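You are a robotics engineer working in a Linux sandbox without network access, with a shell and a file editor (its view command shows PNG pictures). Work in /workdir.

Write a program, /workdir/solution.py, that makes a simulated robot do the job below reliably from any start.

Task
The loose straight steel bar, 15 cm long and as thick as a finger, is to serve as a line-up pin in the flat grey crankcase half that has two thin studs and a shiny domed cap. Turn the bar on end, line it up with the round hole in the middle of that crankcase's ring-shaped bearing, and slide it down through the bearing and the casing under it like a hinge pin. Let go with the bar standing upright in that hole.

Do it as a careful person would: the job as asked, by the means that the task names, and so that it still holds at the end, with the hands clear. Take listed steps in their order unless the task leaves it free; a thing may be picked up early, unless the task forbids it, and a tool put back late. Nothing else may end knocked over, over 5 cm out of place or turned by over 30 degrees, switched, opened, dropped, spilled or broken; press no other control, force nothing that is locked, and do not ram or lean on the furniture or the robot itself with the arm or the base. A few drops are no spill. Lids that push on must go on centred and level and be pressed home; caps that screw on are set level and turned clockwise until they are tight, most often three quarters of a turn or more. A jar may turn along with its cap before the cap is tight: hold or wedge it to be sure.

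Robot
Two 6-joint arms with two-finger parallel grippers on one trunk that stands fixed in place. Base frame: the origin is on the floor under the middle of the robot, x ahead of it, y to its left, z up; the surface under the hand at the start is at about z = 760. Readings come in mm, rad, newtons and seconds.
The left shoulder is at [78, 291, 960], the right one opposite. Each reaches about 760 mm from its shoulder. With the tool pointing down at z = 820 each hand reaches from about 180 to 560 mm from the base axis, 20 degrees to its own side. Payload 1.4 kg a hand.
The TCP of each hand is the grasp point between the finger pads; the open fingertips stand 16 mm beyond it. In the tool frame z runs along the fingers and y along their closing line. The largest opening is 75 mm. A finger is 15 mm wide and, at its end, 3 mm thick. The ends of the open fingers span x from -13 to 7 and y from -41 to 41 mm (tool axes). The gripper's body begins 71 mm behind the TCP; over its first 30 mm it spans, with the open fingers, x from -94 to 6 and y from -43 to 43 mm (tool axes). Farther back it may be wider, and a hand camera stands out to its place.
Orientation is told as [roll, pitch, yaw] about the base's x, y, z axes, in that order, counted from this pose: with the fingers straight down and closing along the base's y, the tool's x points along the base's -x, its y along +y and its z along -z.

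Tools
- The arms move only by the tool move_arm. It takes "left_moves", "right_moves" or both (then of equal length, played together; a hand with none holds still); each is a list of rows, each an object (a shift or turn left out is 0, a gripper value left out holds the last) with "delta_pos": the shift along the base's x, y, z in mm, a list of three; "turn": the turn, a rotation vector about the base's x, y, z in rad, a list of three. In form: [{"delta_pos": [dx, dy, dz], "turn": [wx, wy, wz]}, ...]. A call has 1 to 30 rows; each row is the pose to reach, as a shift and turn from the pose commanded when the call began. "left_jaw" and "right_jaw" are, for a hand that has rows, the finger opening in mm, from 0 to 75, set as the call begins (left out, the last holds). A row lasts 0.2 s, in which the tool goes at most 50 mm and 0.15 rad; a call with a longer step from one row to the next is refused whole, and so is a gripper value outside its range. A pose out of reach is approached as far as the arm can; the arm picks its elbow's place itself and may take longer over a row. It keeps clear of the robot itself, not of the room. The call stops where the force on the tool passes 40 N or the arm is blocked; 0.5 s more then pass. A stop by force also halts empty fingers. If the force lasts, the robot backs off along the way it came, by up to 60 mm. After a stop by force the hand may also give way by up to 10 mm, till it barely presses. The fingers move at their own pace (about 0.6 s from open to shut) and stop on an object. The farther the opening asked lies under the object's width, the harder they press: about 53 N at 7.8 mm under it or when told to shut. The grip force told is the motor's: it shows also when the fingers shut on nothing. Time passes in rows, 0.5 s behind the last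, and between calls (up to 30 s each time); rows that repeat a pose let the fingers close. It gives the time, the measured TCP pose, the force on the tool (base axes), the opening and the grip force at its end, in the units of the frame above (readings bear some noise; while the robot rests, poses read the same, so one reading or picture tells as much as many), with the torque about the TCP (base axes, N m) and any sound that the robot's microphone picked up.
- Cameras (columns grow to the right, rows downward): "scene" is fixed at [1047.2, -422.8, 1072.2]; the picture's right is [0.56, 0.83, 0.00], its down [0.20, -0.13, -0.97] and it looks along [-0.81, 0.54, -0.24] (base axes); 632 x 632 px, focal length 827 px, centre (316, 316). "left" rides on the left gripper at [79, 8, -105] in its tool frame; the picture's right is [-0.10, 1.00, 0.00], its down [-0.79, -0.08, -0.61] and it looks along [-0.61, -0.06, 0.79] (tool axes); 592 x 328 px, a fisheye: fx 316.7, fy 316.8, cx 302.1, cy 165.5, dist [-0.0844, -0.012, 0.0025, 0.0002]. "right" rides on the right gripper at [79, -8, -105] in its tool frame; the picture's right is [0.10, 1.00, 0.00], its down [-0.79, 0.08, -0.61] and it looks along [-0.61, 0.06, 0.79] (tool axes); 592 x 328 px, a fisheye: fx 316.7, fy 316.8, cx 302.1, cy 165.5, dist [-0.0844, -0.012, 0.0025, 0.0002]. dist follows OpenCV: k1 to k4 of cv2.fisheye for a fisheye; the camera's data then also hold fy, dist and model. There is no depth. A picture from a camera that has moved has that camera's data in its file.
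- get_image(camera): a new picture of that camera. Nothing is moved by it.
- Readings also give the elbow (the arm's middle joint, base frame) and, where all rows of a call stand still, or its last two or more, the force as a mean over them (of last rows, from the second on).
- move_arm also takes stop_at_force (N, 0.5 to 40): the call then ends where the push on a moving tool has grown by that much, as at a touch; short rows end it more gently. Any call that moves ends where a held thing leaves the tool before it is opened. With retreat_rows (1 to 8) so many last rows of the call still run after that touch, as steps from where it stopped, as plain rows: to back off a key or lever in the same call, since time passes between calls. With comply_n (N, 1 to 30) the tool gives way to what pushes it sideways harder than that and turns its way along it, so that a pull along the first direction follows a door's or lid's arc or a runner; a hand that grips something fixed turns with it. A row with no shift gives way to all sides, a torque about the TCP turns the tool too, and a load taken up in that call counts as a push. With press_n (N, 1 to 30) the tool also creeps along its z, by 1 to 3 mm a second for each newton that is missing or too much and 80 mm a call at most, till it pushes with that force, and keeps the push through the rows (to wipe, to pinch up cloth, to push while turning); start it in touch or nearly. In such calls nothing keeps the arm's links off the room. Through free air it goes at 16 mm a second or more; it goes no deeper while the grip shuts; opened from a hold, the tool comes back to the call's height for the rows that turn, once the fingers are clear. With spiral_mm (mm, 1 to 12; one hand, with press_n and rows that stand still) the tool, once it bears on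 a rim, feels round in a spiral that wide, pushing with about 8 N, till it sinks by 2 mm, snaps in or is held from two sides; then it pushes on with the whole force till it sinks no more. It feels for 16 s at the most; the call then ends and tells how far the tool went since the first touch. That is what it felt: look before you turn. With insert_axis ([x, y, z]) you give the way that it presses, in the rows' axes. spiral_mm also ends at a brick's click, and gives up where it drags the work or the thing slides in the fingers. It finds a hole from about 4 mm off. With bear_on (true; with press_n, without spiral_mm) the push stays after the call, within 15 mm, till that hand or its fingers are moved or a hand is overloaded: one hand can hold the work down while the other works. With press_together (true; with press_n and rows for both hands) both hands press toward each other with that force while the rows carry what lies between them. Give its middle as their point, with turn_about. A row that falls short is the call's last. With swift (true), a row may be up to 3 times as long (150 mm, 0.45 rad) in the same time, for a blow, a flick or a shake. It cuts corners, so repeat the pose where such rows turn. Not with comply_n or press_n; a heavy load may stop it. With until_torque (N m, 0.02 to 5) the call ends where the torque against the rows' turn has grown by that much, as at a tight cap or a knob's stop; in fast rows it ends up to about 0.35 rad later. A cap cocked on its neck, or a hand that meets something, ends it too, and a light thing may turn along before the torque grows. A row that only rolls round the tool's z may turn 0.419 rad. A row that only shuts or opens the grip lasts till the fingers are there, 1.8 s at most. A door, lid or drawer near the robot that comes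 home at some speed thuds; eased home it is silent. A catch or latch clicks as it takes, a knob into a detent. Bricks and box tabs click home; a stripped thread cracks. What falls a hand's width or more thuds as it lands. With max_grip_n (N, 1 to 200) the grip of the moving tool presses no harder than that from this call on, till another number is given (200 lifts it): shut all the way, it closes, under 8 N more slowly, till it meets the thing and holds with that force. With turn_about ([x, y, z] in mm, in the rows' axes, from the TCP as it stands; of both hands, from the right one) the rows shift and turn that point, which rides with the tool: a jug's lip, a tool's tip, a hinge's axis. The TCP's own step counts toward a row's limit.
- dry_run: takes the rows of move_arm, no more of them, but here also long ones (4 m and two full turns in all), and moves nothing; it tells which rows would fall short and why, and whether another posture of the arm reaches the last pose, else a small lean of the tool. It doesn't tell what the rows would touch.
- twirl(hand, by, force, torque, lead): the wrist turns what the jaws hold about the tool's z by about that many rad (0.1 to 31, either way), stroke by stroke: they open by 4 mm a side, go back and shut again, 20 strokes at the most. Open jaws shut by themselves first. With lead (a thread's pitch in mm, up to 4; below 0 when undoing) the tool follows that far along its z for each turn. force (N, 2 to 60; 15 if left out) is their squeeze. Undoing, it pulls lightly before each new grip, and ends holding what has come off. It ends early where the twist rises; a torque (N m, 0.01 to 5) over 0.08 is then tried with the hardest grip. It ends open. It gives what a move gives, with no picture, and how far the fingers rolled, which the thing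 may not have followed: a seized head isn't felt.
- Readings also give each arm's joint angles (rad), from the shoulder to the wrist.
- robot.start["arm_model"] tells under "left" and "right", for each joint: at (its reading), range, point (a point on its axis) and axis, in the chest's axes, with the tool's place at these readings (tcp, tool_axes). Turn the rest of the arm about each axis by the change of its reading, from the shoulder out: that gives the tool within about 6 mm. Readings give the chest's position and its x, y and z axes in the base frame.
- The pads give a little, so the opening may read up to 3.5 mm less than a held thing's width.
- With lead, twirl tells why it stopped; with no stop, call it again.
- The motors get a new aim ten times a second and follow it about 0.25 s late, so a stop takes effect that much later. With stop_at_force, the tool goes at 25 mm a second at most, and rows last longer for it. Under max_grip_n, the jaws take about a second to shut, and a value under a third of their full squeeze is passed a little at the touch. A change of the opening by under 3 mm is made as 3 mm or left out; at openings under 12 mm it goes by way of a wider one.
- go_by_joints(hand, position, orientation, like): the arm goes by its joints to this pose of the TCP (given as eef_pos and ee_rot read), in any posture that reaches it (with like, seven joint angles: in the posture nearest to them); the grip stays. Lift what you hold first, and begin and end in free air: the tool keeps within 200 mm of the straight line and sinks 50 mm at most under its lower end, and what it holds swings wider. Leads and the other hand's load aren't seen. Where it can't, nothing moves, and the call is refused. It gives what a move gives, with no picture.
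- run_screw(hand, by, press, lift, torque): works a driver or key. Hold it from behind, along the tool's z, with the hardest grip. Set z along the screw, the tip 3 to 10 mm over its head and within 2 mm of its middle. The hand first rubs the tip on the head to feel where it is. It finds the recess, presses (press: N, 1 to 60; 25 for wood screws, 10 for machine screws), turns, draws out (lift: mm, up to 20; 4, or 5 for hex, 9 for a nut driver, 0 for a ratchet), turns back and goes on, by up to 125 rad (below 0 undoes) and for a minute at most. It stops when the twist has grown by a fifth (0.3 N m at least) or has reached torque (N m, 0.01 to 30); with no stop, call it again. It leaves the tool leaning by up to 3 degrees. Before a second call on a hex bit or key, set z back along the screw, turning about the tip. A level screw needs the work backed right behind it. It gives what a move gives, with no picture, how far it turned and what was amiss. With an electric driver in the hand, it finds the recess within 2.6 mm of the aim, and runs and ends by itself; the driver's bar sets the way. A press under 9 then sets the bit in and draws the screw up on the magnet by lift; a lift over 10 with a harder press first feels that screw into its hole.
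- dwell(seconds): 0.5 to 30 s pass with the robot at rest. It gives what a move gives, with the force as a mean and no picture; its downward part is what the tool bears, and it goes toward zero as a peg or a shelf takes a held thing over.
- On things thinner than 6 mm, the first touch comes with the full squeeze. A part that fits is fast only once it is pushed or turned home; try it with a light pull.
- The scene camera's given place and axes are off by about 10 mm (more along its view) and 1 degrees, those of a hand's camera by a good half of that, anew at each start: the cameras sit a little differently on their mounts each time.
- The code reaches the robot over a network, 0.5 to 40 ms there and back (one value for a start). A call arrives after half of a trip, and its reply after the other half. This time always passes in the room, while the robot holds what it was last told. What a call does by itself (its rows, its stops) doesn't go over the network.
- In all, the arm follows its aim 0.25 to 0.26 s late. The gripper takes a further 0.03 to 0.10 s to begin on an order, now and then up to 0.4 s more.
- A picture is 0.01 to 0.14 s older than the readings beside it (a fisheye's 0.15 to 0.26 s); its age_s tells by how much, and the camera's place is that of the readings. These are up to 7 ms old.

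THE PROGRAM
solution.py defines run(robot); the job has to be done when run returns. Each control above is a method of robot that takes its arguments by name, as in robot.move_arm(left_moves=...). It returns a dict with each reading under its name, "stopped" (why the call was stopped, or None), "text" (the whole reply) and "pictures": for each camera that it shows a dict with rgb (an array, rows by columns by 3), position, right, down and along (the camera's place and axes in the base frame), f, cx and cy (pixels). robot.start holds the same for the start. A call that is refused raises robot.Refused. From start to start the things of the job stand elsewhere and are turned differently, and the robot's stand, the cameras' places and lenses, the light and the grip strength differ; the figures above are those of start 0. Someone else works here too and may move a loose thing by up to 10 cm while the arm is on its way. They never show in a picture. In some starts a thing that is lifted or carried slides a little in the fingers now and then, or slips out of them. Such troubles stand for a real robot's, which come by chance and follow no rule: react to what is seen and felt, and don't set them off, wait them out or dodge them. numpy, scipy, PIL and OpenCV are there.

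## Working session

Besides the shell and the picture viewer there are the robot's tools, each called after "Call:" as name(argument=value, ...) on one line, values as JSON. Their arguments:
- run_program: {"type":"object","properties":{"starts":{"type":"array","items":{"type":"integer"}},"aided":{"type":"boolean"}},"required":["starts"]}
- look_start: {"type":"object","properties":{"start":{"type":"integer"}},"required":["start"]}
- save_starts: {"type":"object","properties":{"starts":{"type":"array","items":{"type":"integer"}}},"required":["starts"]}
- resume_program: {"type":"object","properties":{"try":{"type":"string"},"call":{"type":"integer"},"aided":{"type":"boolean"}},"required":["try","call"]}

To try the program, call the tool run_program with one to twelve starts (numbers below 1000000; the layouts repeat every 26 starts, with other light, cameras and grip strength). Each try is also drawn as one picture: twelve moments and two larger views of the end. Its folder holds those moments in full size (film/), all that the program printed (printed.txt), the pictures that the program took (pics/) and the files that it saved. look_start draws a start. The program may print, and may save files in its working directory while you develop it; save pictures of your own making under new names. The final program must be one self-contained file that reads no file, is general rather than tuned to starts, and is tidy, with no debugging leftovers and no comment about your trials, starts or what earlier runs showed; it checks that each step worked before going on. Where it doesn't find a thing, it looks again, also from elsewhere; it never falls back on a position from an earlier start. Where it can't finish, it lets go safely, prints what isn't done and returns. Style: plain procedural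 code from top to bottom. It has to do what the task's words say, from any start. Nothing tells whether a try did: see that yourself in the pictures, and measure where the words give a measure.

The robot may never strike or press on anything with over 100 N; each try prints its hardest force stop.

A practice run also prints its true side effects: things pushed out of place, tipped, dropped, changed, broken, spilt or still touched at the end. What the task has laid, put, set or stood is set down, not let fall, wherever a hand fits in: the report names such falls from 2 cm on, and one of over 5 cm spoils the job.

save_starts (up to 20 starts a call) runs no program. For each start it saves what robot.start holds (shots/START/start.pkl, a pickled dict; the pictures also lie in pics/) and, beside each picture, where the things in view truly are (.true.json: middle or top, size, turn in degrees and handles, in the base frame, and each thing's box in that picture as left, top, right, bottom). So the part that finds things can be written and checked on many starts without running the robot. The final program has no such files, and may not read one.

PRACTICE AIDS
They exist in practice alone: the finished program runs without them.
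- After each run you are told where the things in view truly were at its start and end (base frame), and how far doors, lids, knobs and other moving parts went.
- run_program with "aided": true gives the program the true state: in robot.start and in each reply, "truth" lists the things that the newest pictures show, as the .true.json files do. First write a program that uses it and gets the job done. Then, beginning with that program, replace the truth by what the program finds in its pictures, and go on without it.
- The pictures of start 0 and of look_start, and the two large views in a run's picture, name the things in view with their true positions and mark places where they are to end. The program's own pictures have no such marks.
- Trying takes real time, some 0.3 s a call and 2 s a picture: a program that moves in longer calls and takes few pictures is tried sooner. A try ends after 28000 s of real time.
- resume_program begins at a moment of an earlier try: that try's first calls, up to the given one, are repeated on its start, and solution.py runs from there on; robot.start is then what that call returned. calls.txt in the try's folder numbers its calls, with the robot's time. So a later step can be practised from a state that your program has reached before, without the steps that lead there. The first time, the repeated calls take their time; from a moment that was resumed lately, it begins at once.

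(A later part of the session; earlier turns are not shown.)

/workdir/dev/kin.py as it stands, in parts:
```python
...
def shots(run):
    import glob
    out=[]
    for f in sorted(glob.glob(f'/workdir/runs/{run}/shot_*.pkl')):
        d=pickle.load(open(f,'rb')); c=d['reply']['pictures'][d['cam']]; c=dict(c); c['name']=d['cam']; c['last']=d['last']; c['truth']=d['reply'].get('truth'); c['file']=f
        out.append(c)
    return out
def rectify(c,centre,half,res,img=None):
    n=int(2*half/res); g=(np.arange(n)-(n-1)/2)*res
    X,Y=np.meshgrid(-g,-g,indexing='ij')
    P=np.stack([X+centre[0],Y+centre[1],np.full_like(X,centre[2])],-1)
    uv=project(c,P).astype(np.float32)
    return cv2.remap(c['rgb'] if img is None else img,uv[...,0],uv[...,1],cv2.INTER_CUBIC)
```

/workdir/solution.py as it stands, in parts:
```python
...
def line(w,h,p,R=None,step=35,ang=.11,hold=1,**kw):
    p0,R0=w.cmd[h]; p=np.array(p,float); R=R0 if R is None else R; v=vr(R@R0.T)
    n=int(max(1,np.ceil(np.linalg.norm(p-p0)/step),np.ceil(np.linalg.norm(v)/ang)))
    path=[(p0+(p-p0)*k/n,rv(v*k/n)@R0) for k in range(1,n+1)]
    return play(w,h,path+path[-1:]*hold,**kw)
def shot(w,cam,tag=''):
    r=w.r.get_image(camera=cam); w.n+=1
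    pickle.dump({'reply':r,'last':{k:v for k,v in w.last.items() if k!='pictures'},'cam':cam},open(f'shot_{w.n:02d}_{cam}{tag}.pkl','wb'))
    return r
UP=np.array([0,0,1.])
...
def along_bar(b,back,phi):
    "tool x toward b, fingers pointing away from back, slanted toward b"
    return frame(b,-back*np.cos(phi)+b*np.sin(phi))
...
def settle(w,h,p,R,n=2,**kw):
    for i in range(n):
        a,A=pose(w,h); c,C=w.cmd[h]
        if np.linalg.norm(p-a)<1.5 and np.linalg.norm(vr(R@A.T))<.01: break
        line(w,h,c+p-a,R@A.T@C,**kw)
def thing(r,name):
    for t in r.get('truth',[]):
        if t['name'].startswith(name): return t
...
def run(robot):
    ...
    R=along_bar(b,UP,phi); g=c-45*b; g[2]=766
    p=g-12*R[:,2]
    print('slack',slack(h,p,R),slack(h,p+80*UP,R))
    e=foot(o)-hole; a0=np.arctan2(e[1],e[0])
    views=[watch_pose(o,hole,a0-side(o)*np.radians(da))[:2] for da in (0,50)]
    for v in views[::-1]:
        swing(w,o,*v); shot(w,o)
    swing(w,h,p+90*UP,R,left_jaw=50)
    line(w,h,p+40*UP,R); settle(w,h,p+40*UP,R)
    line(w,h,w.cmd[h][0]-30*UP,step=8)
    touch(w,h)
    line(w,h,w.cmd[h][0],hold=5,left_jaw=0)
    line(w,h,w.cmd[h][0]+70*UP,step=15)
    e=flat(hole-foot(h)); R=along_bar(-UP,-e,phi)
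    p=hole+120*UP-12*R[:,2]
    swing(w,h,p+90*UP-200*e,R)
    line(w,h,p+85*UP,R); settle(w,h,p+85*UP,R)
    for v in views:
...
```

```bash
cd /workdir; cut -c1-150 runs/006_start3/printed.txt | grep -v '^right'
```

```text
slack 0.2932338129419978 0.0682463397982287
left t 9.4 stop None p [410.9 165.5 871. ] err [-0.302  0.965  3.724] [ 0.186 -0.666 -0.702] F [-6.2, 1.2, -0.8] T [0.02, -0.01, -0.07] w 50.0 0.0 q [
left t 10.6 stop None p [413.2 165.3 822.5] err [1.998 0.765 5.224] [ 0.186 -0.666 -0.702] F [2.0, -0.6, 1.0] T [0.05, 0.07, -0.05] w 50.0 0.1 q [0.24
left t 11.5 stop None p [409.8 163.9 816.8] err [0.596 0.13  4.747] [-0.206 -0.665 -0.577] F [-5.5, 0.6, 1.7] T [0.03, 0.0, -0.07] w 50.0 0.1 q [0.237
left t 12.4 stop None p [409.7 164.2 815.6] err [-0.906 -0.205  3.071] [-0.544 -0.465 -0.495] F [-5.5, 1.4, 1.3] T [-0.01, -0.06, -0.02] w 50.0 0.0 q 
left t 13.9 stop None p [413.2 162.6 788.5] err [ 2.594 -1.805  5.971] [-0.534 -0.881 -0.343] F [0.6, -0.4, 2.0] T [-0.01, 0.09, -0.05] w 50.0 0.0 q [
left t 14.8 stop None p [412.2 163.3 784.2] err [ 1.594 -1.105  5.671] [-0.495 -0.631 -0.267] F [-2.0, 1.3, 0.6] T [-0.01, 0.01, -0.05] w 50.0 0.0 q [
left t 15.7 stop None p [412.2 162.9 780.6] err [ 1.594 -1.505  6.071] [-0.463 -0.74  -0.382] F [-1.1, 0.7, 1.7] T [-0.02, 0.01, -0.06] w 50.0 0.0 q [
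left t 16.7 stop None p [412.  163.1 775.9] err [ 1.394 -1.305  5.371] [-0.462 -0.741 -0.267] F [0.1, -0.6, 2.3] T [0.0, 0.0, -0.04] w 50.0 0.0 q [0.2
left t 17.6 stop None p [411.9 163.3 775.4] err [ 1.294 -1.105  8.871] [-0.462 -0.741 -0.267] F [-2.7, -0.2, 3.4] T [-0.01, -0.01, -0.04] w 50.0 0.0 q
left t 18.5 stop None p [412.  163.3 775.1] err [ 1.394 -1.105 12.571] [-0.495 -0.631 -0.267] F [-2.7, 1.1, 3.4] T [-0.04, -0.04, -0.02] w 50.0 0.0 q 
left t 20.4 stop None p [412.8 161.7 775.1] err [ 2.194 -2.705 12.571] [-0.784 -0.597 -0.166] F [3.7, -0.7, 4.4] T [-0.02, 0.04, -0.01] w 0.0 36.7 q [
left t 22.1 stop None p [405.6 163.5 825.6] err [-5.006 -0.905 -6.929] [-0.182  0.955 -0.26 ] F [0.4, -0.6, -2.1] T [-0.05, -0.03, -0.03] w 0.0 36.3 q
left t 26.7 stop None p [476.9  51.8 971. ] err [ 1.229  0.367 -3.104] [-0.125  0.981  0.104] F [3.8, -2.9, 0.6] T [0.0, 0.08, 0.01] w 0.0 36.8 q [0.5
left t 28.6 stop None p [647.6 -50.  976.2] err [0.278 1.213 7.096] [-0.761 -0.502 -0.048] F [-6.8, 5.6, -0.1] T [-0.09, -0.03, -0.05] w 0.0 36.6 q [0
left t 29.5 stop None p [647.1 -50.5 969.9] err [0.056 1.925 7.892] [-0.676 -0.438  0.056] F [-6.1, 4.3, -0.1] T [-0.07, -0.01, -0.01] w 0.0 36.7 q [0
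{'name': 'extension bar', 'centre': [393.0, 76.0, 766.0], 'size': [150.0, 18.0, 19.0], 'yaw': 9.0, 'tilt': 169, 'foot_top_z': [750.0, 781.0]}
{'name': 'extension bar', 'centre': [393.0, 76.0, 766.0], 'size': [150.0, 18.0, 19.0], 'yaw': 9.0, 'tilt': 169, 'foot_top_z': [750.0, 781.0]}
left t 36.2 stop None p [687.2 -72.9 965.5] err [-223.844  112.525   28.492] [-0.659 -0.448  0.11 ] F [-4.7, 3.3, 1.2] T [-0.08, -0.03, -0.04] w 0.0 3
{'name': 'extension bar', 'centre': [393.0, 76.0, 766.0], 'size': [150.0, 18.0, 19.0], 'yaw': 9.0, 'tilt': 169, 'foot_top_z': [750.0, 781.0]}
left t 37.8 stop None p [686.  -72.1 905. ] err [-225.044  113.325    7.992] [0.418 1.311 0.283] F [8.8, -5.0, -0.3] T [0.01, 0.1, 0.02] w 0.0 35.8 q 
{'name': 'extension bar', 'centre': [393.0, 76.0, 766.0], 'size': [150.0, 18.0, 19.0], 'yaw': 9.0, 'tilt': 169, 'foot_top_z': [750.0, 781.0]}
left t 38.7 stop None p [685.3 -71.5 900.5] err [-225.744  113.925    7.492] [0.537 1.507 0.227] F [7.6, -4.5, -0.1] T [-0.02, 0.07, -0.01] w 0.0 36.4
left t 39.6 stop None p [686.6 -72.2 901.9] err [-224.444  113.225   12.892] [0.283 1.125 0.172] F [6.1, -4.0, -1.0] T [0.02, 0.06, 0.0] w 0.0 36.7 q 
{'name': 'extension bar', 'centre': [393.0, 76.0, 766.0], 'size': [150.0, 18.0, 19.0], 'yaw': 9.0, 'tilt': 169, 'foot_top_z': [750.0, 781.0]}
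{'name': 'extension bar', 'centre': [393.0, 76.0, 766.0], 'size': [150.0, 18.0, 19.0], 'yaw': 9.0, 'tilt': 169, 'foot_top_z': [750.0, 781.0]}
left t 46.2 stop None p [687.  -72.  901.9] err [-224.044  113.425   12.892] [0.201 0.906 0.221] F [7.0, -3.7, -0.4] T [-0.01, 0.05, 0.0] w 50.4 0.0 q
{'name': 'extension bar', 'centre': [393.0, 76.0, 766.0], 'size': [150.0, 18.0, 19.0], 'yaw': 9.0, 'tilt': 169, 'foot_top_z': [750.0, 781.0]}
left t 48.0 stop None p [627.8 -37.  920.5] err [-223.166  112.5     11.492] [ 0.388  1.129 -0.015] F [5.5, -3.2, -0.8] T [0.01, 0.09, 0.01] w 50.4 0.
{'name': 'extension bar', 'centre': [393.0, 76.0, 766.0], 'size': [150.0, 18.0, 19.0], 'yaw': 9.0, 'tilt': 169, 'foot_top_z': [750.0, 781.0]}
{'name': 'extension bar', 'centre': [393.0, 76.0, 766.0], 'size': [150.0, 18.0, 19.0], 'yaw': 9.0, 'tilt': 169, 'foot_top_z': [750.0, 781.0]}
```

```bash
cd /workdir; ls runs/006_start3/film; python3 - <<'E'
import cv2,glob,numpy as np
f=sorted(glob.glob('runs/006_start3/film/*.png'))[:6]
ims=[cv2.resize(cv2.imread(x),(420,420),interpolation=cv2.INTER_AREA) for x in f]
cv2.imwrite('dev/z.png',np.vstack([np.hstack(ims[:3]),np.hstack(ims[3:])]))
E
cd dev; python3 - <<'E'
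from kin import *
for c in shots('006_start3')[:3]: print(c['last']['t'],[t for t in c['truth'] if t['name'].startswith('ext')])
E
```

```text
00_0s.png
01_8s.png
02_14s.png
03_20s.png
04_27s.png
05_34s.png
06_34s.png
07_40s.png
08_44s.png
09_52s.png
10_52s.png
11_52s.png
4.2 [{'name': 'extension bar', 'centre': [364.0, 151.0, 769.0], 'size': [150.0, 18.0, 19.0], 'yaw': 16.0, 'tilt': 0, 'foot_top_z': [760.0, 779.0]}]
7.5 [{'name': 'extension bar', 'centre': [364.0, 151.0, 769.0], 'size': [150.0, 18.0, 19.0], 'yaw': 16.0, 'tilt': 0, 'foot_top_z': [760.0, 779.0]}]
30.6 [{'name': 'extension bar', 'centre': [393.0, 76.0, 766.0], 'size': [150.0, 18.0, 19.0], 'yaw': 9.0, 'tilt': 169, 'foot_top_z': [750.0, 781.0]}]
```

View /workdir/dev/z.png

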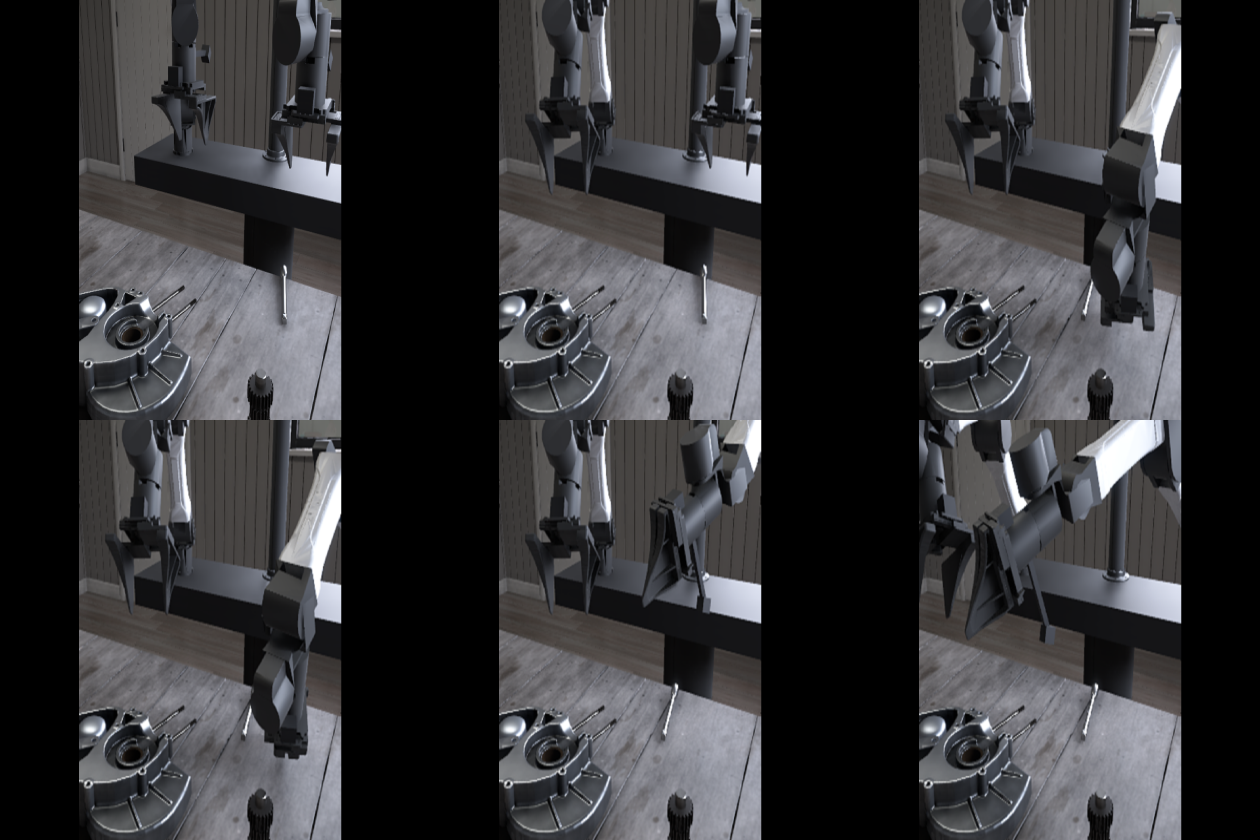

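```bash
cd /workdir; python3 - <<'E'
s=open('solution.py').read()
s=s.replace("""    line(w,h,p+40*UP,R); settle(w,h,p+40*UP,R)
""","""    for i in range(3):
        bar=thing(shot(w,h),'ext'); print(bar)
        if i and np.linalg.norm(c-bar['centre'])<3: break
        y=np.radians(bar['yaw']); b=-np.array([np.cos(y),np.sin(y),0]); c=np.array(bar['centre'])
        R=along_bar(b,UP,phi); g=c-45*b; g[2]=766; p=g-12*R[:,2]
        line(w,h,p+40*UP,R)
""")
open('solution.py','w').write(s)
E
```

```text
(no output)
```

Call:
run_program(starts=[3], aided=true)

```text
start 3: the program ran to its end; ended at 55 s after 48 calls; force stops 0; side effects: none; picture: runs/007_start3/film.png
truly, at the start (base frame, mm): extension bar middle [364.0, 151.0, 769.0], turned 16.0 degrees; stator seat on the outer side of the flywheel side top [657.0, -57.0, 777.0], turned -90.0 degrees; gear cluster middle [680.0, 200.0, 805.0], turned -90.0 degrees; domed hub cap middle [652.0, -162.0, 798.0], turned -90.0 degrees; flywheel side crankcase middle [630.0, -100.0, 789.0], turned -90.0 degrees; steel strap middle [727.0, -169.0, 819.0], turned -45.0 degrees
truly, at the end (base frame, mm): extension bar middle [660.0, -60.0, 835.0], turned 154.0 degrees; stator seat on the outer side of the flywheel side top [657.0, -57.0, 777.0], turned -90.0 degrees; flywheel side crankcase middle [630.0, -100.0, 789.0], turned -90.0 degrees; domed hub cap middle [652.0, -162.0, 798.0], turned -90.0 degrees; steel strap middle [727.0, -169.0, 819.0], turned -45.0 degrees; gear cluster middle [680.0, 200.0, 805.0], turned -90.0 degrees; selector wheel middle [928.0, 70.0, 807.0], turned to 0.0 degrees (shut -36.0, open 36.0); lever roller middle [917.0, 110.0, 811.0], turned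 to 0.1 degrees (shut 0.0, open 360.0); wire brush middle [844.0, -414.0, 775.0], turned 68.0 degrees; roller lever middle [931.0, 117.0, 814.0], turned to 0.1 degrees (shut 0.0, open 18.0); gear selector middle [933.0, 72.0, 788.0], turned -70.0 degrees
truly, parts that move: selector wheel turns from -36 (shut) to 36 (open) degrees: 0 at the start, 0 to 0 on the way, 0 at the end; lever roller turns from 0 (shut) to 360 (open) degrees: 0.1 at the start, 0.1 to 0.1 on the way, 0.1 at the end; roller lever turns from 0 (shut) to 18 (open) degrees: 0.1 at the start, 0.1 to 0.1 on the way, 0.1 at the end
.1 -59.3 898.8] err [-1.866  2.538  2.987] [0.163 0.842 0.098] F [0.1, 0.3, 1.7] T [0.01, 0.07, 0.01] w 10.3 54.4 q [0.548, 1.0, 0.0, 1.148, -0.241, 1.581, -0.002] []
left t 41.6 stop None p [653.4 -60.2 898.5] err [-0.566  1.638  6.687] [-0.137  0.354  0.097] F [-2.6, 1.4, 1.7] T [0.06, 0.13, -0.04] w 10.3 53.5 q [0.548, 1.004, 0.0, 1.15, -0.258, 1.581, -0.002] []
left t 42.5 stop None p [653.6 -60.6 898.3] err [-0.366  1.238 10.487] [-0.198  0.257  0.096] F [-2.4, 0.9, 3.4] T [0.12, 0.29, -0.06] w 10.3 53.9 q [0.548, 1.005, 0.0, 1.15, -0.262, 1.581, -0.002] []
right t 43.7 stop None p [ 600.8 -196.2  946.2] err [-0.894  0.4    4.034] [-0.179 -0.325 -0.284] F [-4.5, 0.3, -1.1] T [-0.04, -0.02, -0.05] w 75.0 0.0 q [0.138, 0.862, 0.0, 0.777, 1.101, 1.159, -1.215] []
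{'name': 'extension bar', 'centre': [663.0, -60.0, 835.0], 'size': [150.0, 18.0, 19.0], 'yaw': 72.0, 'tilt': 90, 'foot_top_z': [760.0, 911.0]}
right t 47.0 stop None p [ 519.8 -113.5  938.3] err [ 0.716 -0.598 -5.32 ] [-0.117  0.709  0.287] F [6.7, 3.0, 1.0] T [-0.01, 0.05, 0.04] w 75.0 0.1 q [0.374, 0.576, 0.0, 1.283, 0.766, 1.559, 0.084] []
{'name': 'extension bar', 'centre': [663.0, -60.0, 835.0], 'size': [150.0, 18.0, 19.0], 'yaw': 71.0, 'tilt': 90, 'foot_top_z': [760.0, 911.0]}
left t 49.0 stop None p [654.2 -60.9 895.7] err [0.234 0.938 7.887] [-0.318  0.062  0.096] F [-0.6, 0.9, 2.2] T [0.02, 0.06, -0.03] w 50.3 0.1 q [0.548, 1.012, 0.0, 1.15, -0.272, 1.581, -0.002] []
{'name': 'extension bar', 'centre': [659.0, -60.0, 835.0], 'size': [150.0, 18.0, 19.0], 'yaw': 163.0, 'tilt': 92, 'foot_top_z': [759.0, 911.0]}
left t 50.7 stop None p [593.6 -23.8 896.6] err [ -0.288   2.112 -11.213] [0.434 1.281 0.1  ] F [5.1, -2.8, -1.0] T [0.04, 0.04, -0.02] w 50.3 0.1 q [0.548, 0.747, 0.0, 1.627, -0.459, 1.583, 0.0] []
right t 51.8 stop None p [ 519.8 -113.5  938.2] err [ 0.716 -0.598 -5.42 ] [-0.117  0.709  0.287] F [5.2, 1.4, 0.3] T [0.03, 0.06, 0.03] w 75.0 0.1 q [0.374, 0.578, 0.0, 1.283, 0.766, 1.559, 0.084] []
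{'name': 'extension bar', 'centre': [660.0, -60.0, 835.0], 'size': [150.0, 18.0, 19.0], 'yaw': 154.0, 'tilt': 92, 'foot_top_z': [759.0, 910.0]}
right t 55.2 stop None p [ 600.9 -196.2  946.8] err [-0.794  0.4    4.634] [-0.191 -0.526 -0.28 ] F [-5.0, 0.7, -1.2] T [-0.03, -0.03, -0.06] w 75.0 0.1 q [0.138, 0.855, 0.0, 0.784, 1.094, 1.161, -1.213] []
{'name': 'extension bar', 'centre': [660.0, -60.0, 835.0], 'size': [150.0, 18.0, 19.0], 'yaw': 154.0, 'tilt': 92, 'foot_top_z': [759.0, 910.0]}
```

```bash
cd /workdir; cut -c1-150 runs/007_start3/printed.txt | grep -v '^right'
```

```text
slack 0.2932338129419978 0.0682463397982287
left t 9.4 stop None p [411.  165.5 870.5] err [-0.202  0.965  3.224] [ 0.01  -0.834 -0.511] F [-5.6, 1.0, -0.8] T [0.01, -0.01, -0.07] w 50.0 0.0 q [
{'name': 'extension bar', 'centre': [364.0, 151.0, 769.0], 'size': [150.0, 18.0, 19.0], 'yaw': 16.0, 'tilt': 0, 'foot_top_z': [760.0, 779.0]}
left t 10.6 stop None p [413.6 165.3 822.3] err [2.398 0.765 5.024] [-0.078 -0.919 -0.472] F [0.5, -0.4, 1.0] T [0.05, 0.05, -0.06] w 50.0 0.0 q [0.23
{'name': 'extension bar', 'centre': [364.0, 151.0, 769.0], 'size': [150.0, 18.0, 19.0], 'yaw': 16.0, 'tilt': 0, 'foot_top_z': [760.0, 779.0]}
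left t 12.1 stop None p [413.4 164.3 792. ] err [ 2.198 -0.235  4.724] [ 0.026 -0.889 -0.511] F [-0.5, -0.1, 0.5] T [0.04, 0.02, -0.06] w 50.0 0.1 q [
left t 13.0 stop None p [413.3 164.3 788. ] err [ 2.098 -0.235  4.724] [ 0.011 -0.834 -0.396] F [-0.1, 0.6, 1.5] T [0.05, 0.04, -0.01] w 50.0 0.0 q [0
left t 13.9 stop None p [413.2 164.3 784. ] err [ 1.998 -0.235  4.724] [ 0.011 -0.834 -0.396] F [0.2, 1.2, 1.2] T [0.04, 0.06, -0.07] w 50.0 0.1 q [0.
left t 14.8 stop None p [413.3 164.7 779.6] err [2.098 0.165 4.324] [ 0.011 -0.834 -0.396] F [-0.5, 0.9, 0.7] T [0.04, 0.01, -0.06] w 50.0 0.0 q [0.23
left t 15.8 stop None p [412.8 164.4 775.9] err [ 1.598 -0.135  4.624] [ 0.011 -0.834 -0.396] F [0.3, 0.3, 3.1] T [0.0, 0.02, -0.02] w 50.0 0.0 q [0.2
left t 16.7 stop None p [412.8 164.5 775.6] err [ 1.598 -0.035  8.324] [ 0.011 -0.834 -0.396] F [-1.6, -0.4, 2.7] T [0.0, -0.05, -0.02] w 50.0 0.0 q [
left t 17.6 stop None p [412.9 164.6 775.4] err [ 1.698  0.065 12.124] [ 0.064 -0.82  -0.358] F [-1.6, 0.5, 3.8] T [0.0, -0.08, -0.02] w 49.9 0.1 q [0
left t 19.7 stop None p [413.5 163.1 775.2] err [ 2.298 -1.435 11.924] [-0.543 -0.456 -0.067] F [-0.9, 0.3, 3.2] T [-0.01, -0.06, 0.01] w 10.3 53.7 q 
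left t 21.4 stop None p [410.3 164.9 822.9] err [ -0.902   0.365 -10.376] [-0.037  0.522 -0.111] F [0.0, -0.3, -3.3] T [-0.02, -0.07, 0.03] w 10.3 54.
left t 25.9 stop None p [472.3  53.7 961.3] err [ -3.371   2.267 -12.804] [1.008 2.512 0.185] F [5.5, -1.1, -1.1] T [0.01, 0.1, -0.03] w 10.3 54.2 q [
left t 27.9 stop None p [642.9 -47.1 964.4] err [-4.422  4.113 -4.704] [0.276 1.148 0.173] F [-7.1, 4.5, -0.9] T [-0.08, -0.1, 0.01] w 10.3 54.0 q [0.
left t 28.8 stop None p [647.1 -50.7 966.1] err [-4.644  4.625 -7.708] [0.362 1.68  0.09 ] F [-7.3, 5.7, -2.1] T [-0.04, 0.01, 0.03] w 10.3 53.9 q [0.
left t 29.7 stop None p [647.8 -51.3 968.3] err [-4.166  4.538 -8.513] [0.603 1.782 0.178] F [-2.7, 2.0, -0.4] T [0.0, 0.05, 0.0] w 10.3 54.2 q [0.539
{'name': 'extension bar', 'centre': [655.0, -51.0, 904.0], 'size': [150.0, 18.0, 19.0], 'yaw': 10.0, 'tilt': 88, 'foot_top_z': [829.0, 980.0]}
{'name': 'extension bar', 'centre': [655.0, -51.0, 904.0], 'size': [150.0, 18.0, 19.0], 'yaw': 11.0, 'tilt': 88, 'foot_top_z': [829.0, 980.0]}
left t 35.5 stop None p [651.  -58.4 950.8] err [-2.966  3.438 -1.013] [0.374 1.183 0.099] F [0.9, 0.8, 1.2] T [0.03, 0.07, -0.06] w 10.3 53.8 q [0.54
{'name': 'extension bar', 'centre': [659.0, -58.0, 887.0], 'size': [150.0, 18.0, 19.0], 'yaw': 23.0, 'tilt': 89, 'foot_top_z': [811.0, 962.0]}
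left t 37.0 stop None p [651.2 -58.5 910.5] err [-2.766  3.338 -1.313] [0.434 1.281 0.157] F [0.4, 0.6, 0.8] T [0.0, 0.11, 0.01] w 10.3 53.9 q [0.548,
{'name': 'extension bar', 'centre': [659.0, -58.0, 847.0], 'size': [150.0, 18.0, 19.0], 'yaw': 20.0, 'tilt': 89, 'foot_top_z': [771.0, 922.0]}
left t 38.0 stop None p [651.  -58.4 904.2] err [-2.966  3.438 -3.613] [0.585 1.525 0.1  ] F [-0.7, 0.5, 0.6] T [0.01, 0.07, -0.03] w 10.3 54.1 q [0.5
left t 38.9 stop None p [650.9 -58.6 902. ] err [-3.066  3.238 -1.813] [0.434 1.281 0.1  ] F [0.3, -0.7, 1.0] T [-0.01, 0.1, 0.0] w 10.3 54.2 q [0.548
left t 39.8 stop None p [651.3 -58.5 899.3] err [-2.666  3.338 -0.513] [0.434 1.281 0.1  ] F [-0.7, 0.2, 1.5] T [0.02, 0.09, -0.04] w 10.3 54.8 q [0.5
left t 40.7 stop None p [652.1 -59.3 898.8] err [-1.866  2.538  2.987] [0.163 0.842 0.098] F [0.1, 0.3, 1.7] T [0.01, 0.07, 0.01] w 10.3 54.4 q [0.548
left t 41.6 stop None p [653.4 -60.2 898.5] err [-0.566  1.638  6.687] [-0.137  0.354  0.097] F [-2.6, 1.4, 1.7] T [0.06, 0.13, -0.04] w 10.3 53.5 q [
left t 42.5 stop None p [653.6 -60.6 898.3] err [-0.366  1.238 10.487] [-0.198  0.257  0.096] F [-2.4, 0.9, 3.4] T [0.12, 0.29, -0.06] w 10.3 53.9 q [
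{'name': 'extension bar', 'centre': [663.0, -60.0, 835.0], 'size': [150.0, 18.0, 19.0], 'yaw': 72.0, 'tilt': 90, 'foot_top_z': [760.0, 911.0]}
{'name': 'extension bar', 'centre': [663.0, -60.0, 835.0], 'size': [150.0, 18.0, 19.0], 'yaw': 71.0, 'tilt': 90, 'foot_top_z': [760.0, 911.0]}
left t 49.0 stop None p [654.2 -60.9 895.7] err [0.234 0.938 7.887] [-0.318  0.062  0.096] F [-0.6, 0.9, 2.2] T [0.02, 0.06, -0.03] w 50.3 0.1 q [0.54
{'name': 'extension bar', 'centre': [659.0, -60.0, 835.0], 'size': [150.0, 18.0, 19.0], 'yaw': 163.0, 'tilt': 92, 'foot_top_z': [759.0, 911.0]}
left t 50.7 stop None p [593.6 -23.8 896.6] err [ -0.288   2.112 -11.213] [0.434 1.281 0.1  ] F [5.1, -2.8, -1.0] T [0.04, 0.04, -0.02] w 50.3 0.1 q [
{'name': 'extension bar', 'centre': [660.0, -60.0, 835.0], 'size': [150.0, 18.0, 19.0], 'yaw': 154.0, 'tilt': 92, 'foot_top_z': [759.0, 910.0]}
{'name': 'extension bar', 'centre': [660.0, -60.0, 835.0], 'size': [150.0, 18.0, 19.0], 'yaw': 154.0, 'tilt': 92, 'foot_top_z': [759.0, 910.0]}
```

```bash
cd /workdir/dev; python3 - <<'E'
from kin import *
S=shots('007_start3')
L=[c['rgb'][::-1,::-1,::-1] for c in S if c['name']=='right']
print(len(L))
L=[L[i] for i in (0,1,3,2,6,7,10,9)]
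im=np.vstack([np.hstack(L[r*2:r*2+2]) for r in range(4)])
cv2.imwrite('z.png',cv2.resize(im,None,fx=1.4,fy=1.4,interpolation=cv2.INTER_CUBIC))
E
```

```text
11
```

View /workdir/dev/z.png

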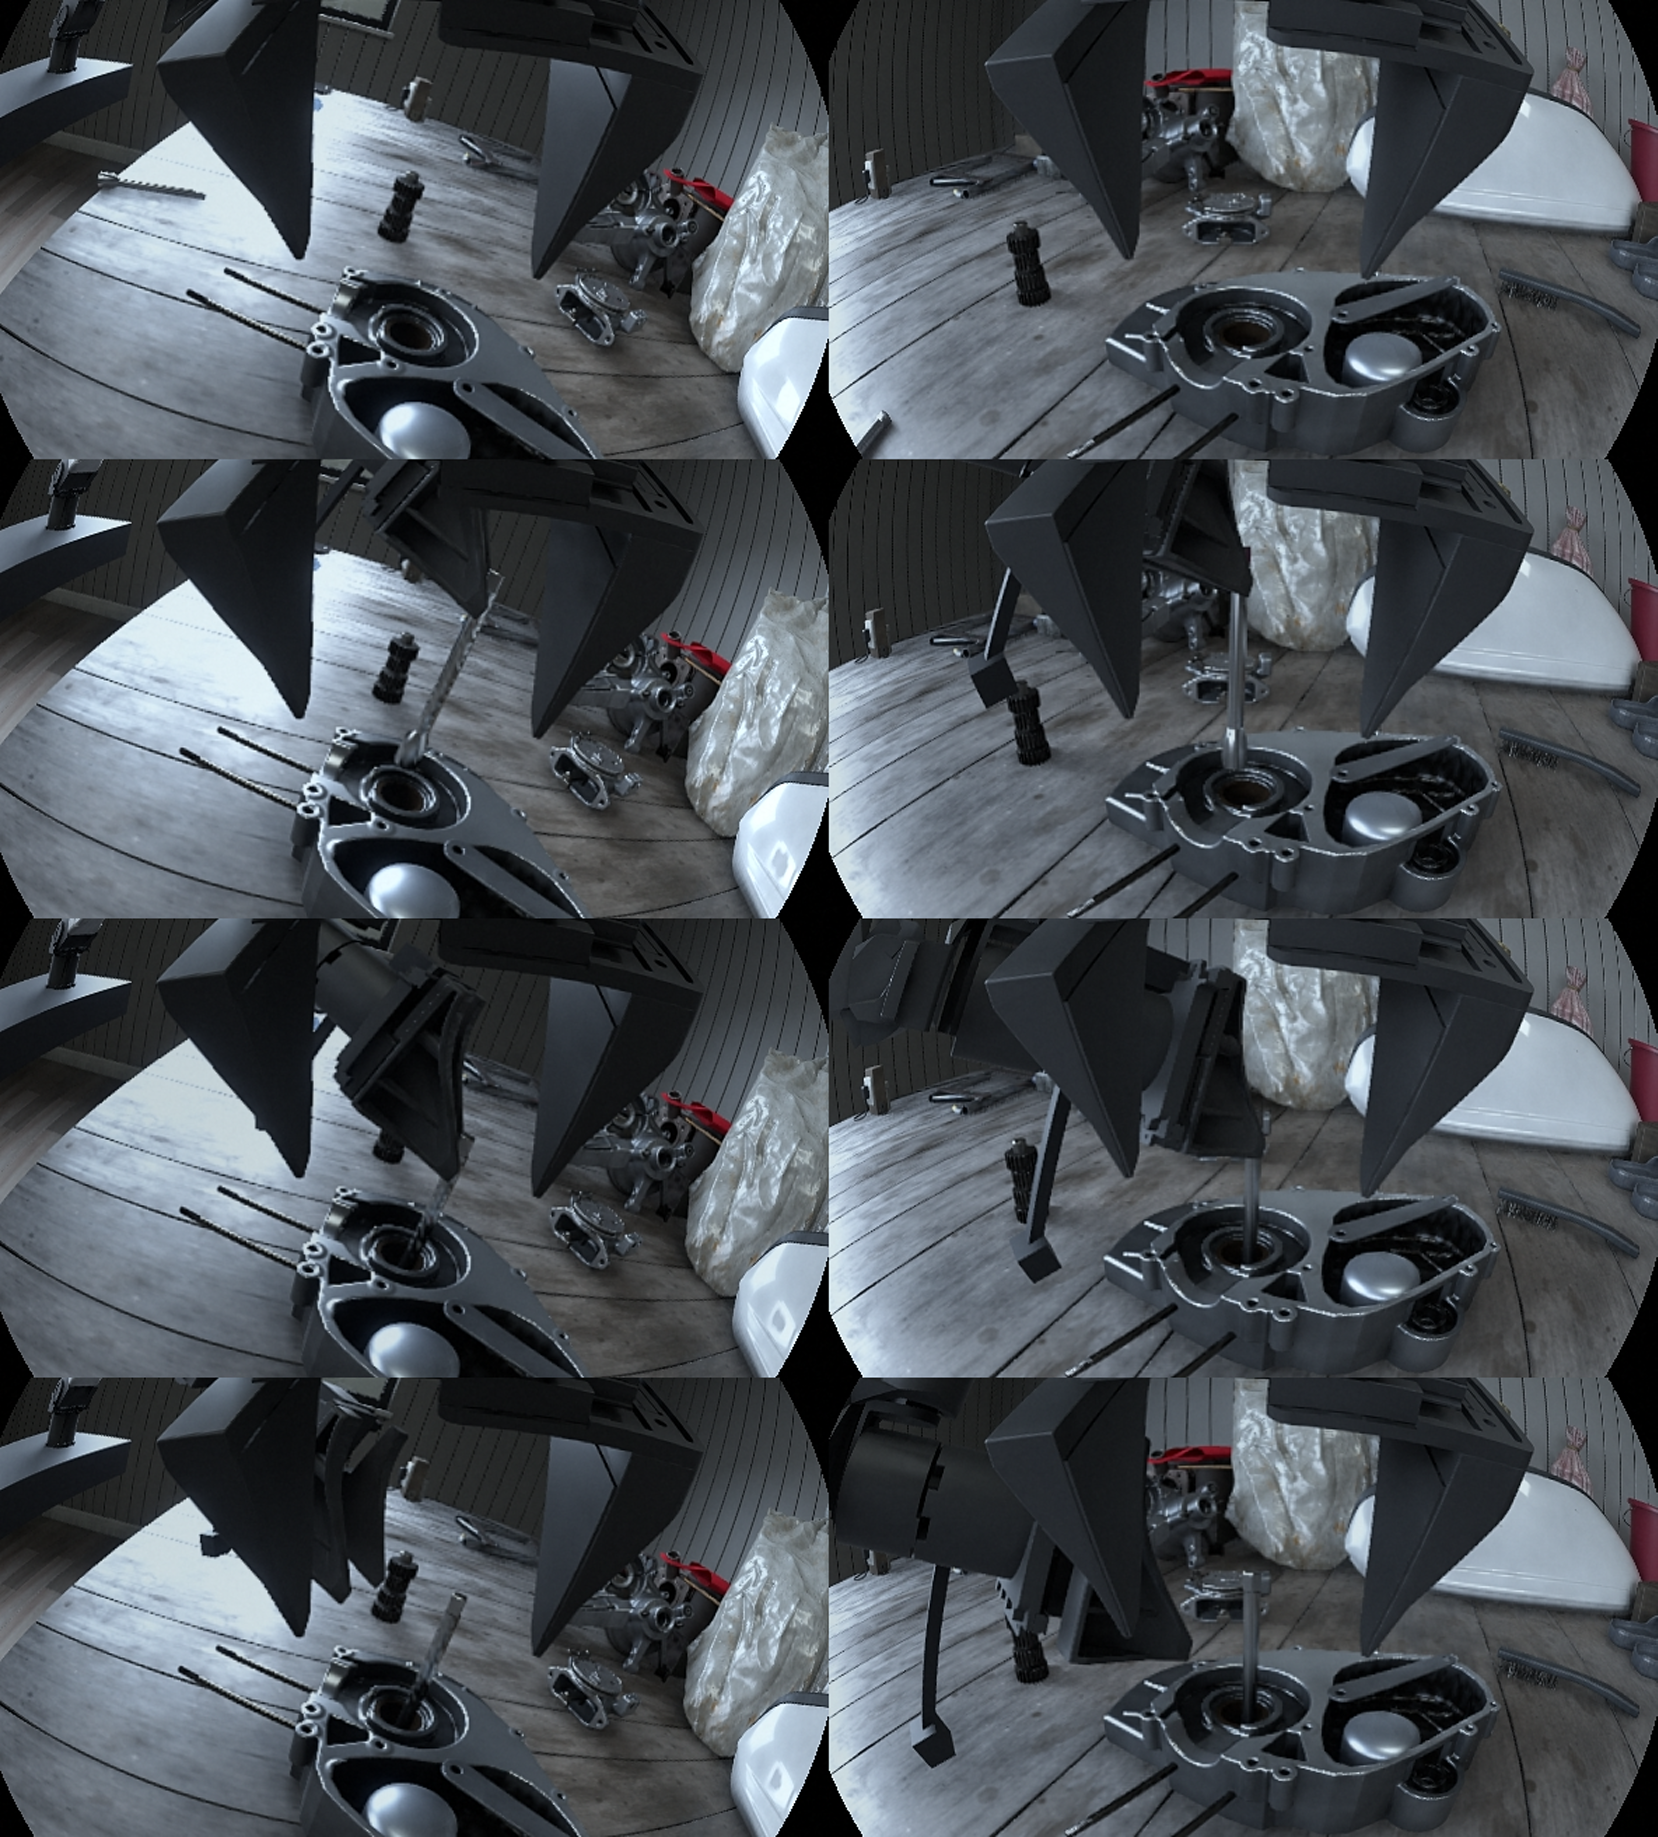

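```bash
cd /workdir/dev; python3 - <<'E'
from kin import *
S=shots('004_start4')
out=[]
for c in (S[4],S[5]):
    res=0.35; half=155; cen=[607+10,-57-60,818]
    im=rectify(c,cen,half,res)[:,:,::-1]
    im=(255*(im/255.)**0.7).astype(np.uint8).copy()
    n=im.shape[0]
    for k in range(-220,200,20):
        r=int((n-1)/2-(607+k-cen[0])/res); cc=int((n-1)/2-(-57+k-cen[1])/res)
        cv2.line(im,(0,r),(12,r),(0,255,255),1); cv2.putText(im,str(k),(14,r+4),0,.4,(0,255,255))
        cv2.line(im,(cc,0),(cc,12),(0,255,255),1); cv2.putText(im,str(k),(cc-10,24),0,.4,(0,255,255))
        for j in range(-220,200,20):
            c2=int((n-1)/2-(-57+j-cen[1])/res); cv2.circle(im,(c2,r),1,(0,255,255),-1)
    out.append(im)
cv2.imwrite('z.png',np.hstack(out))
E
```

```text
(no output)
```

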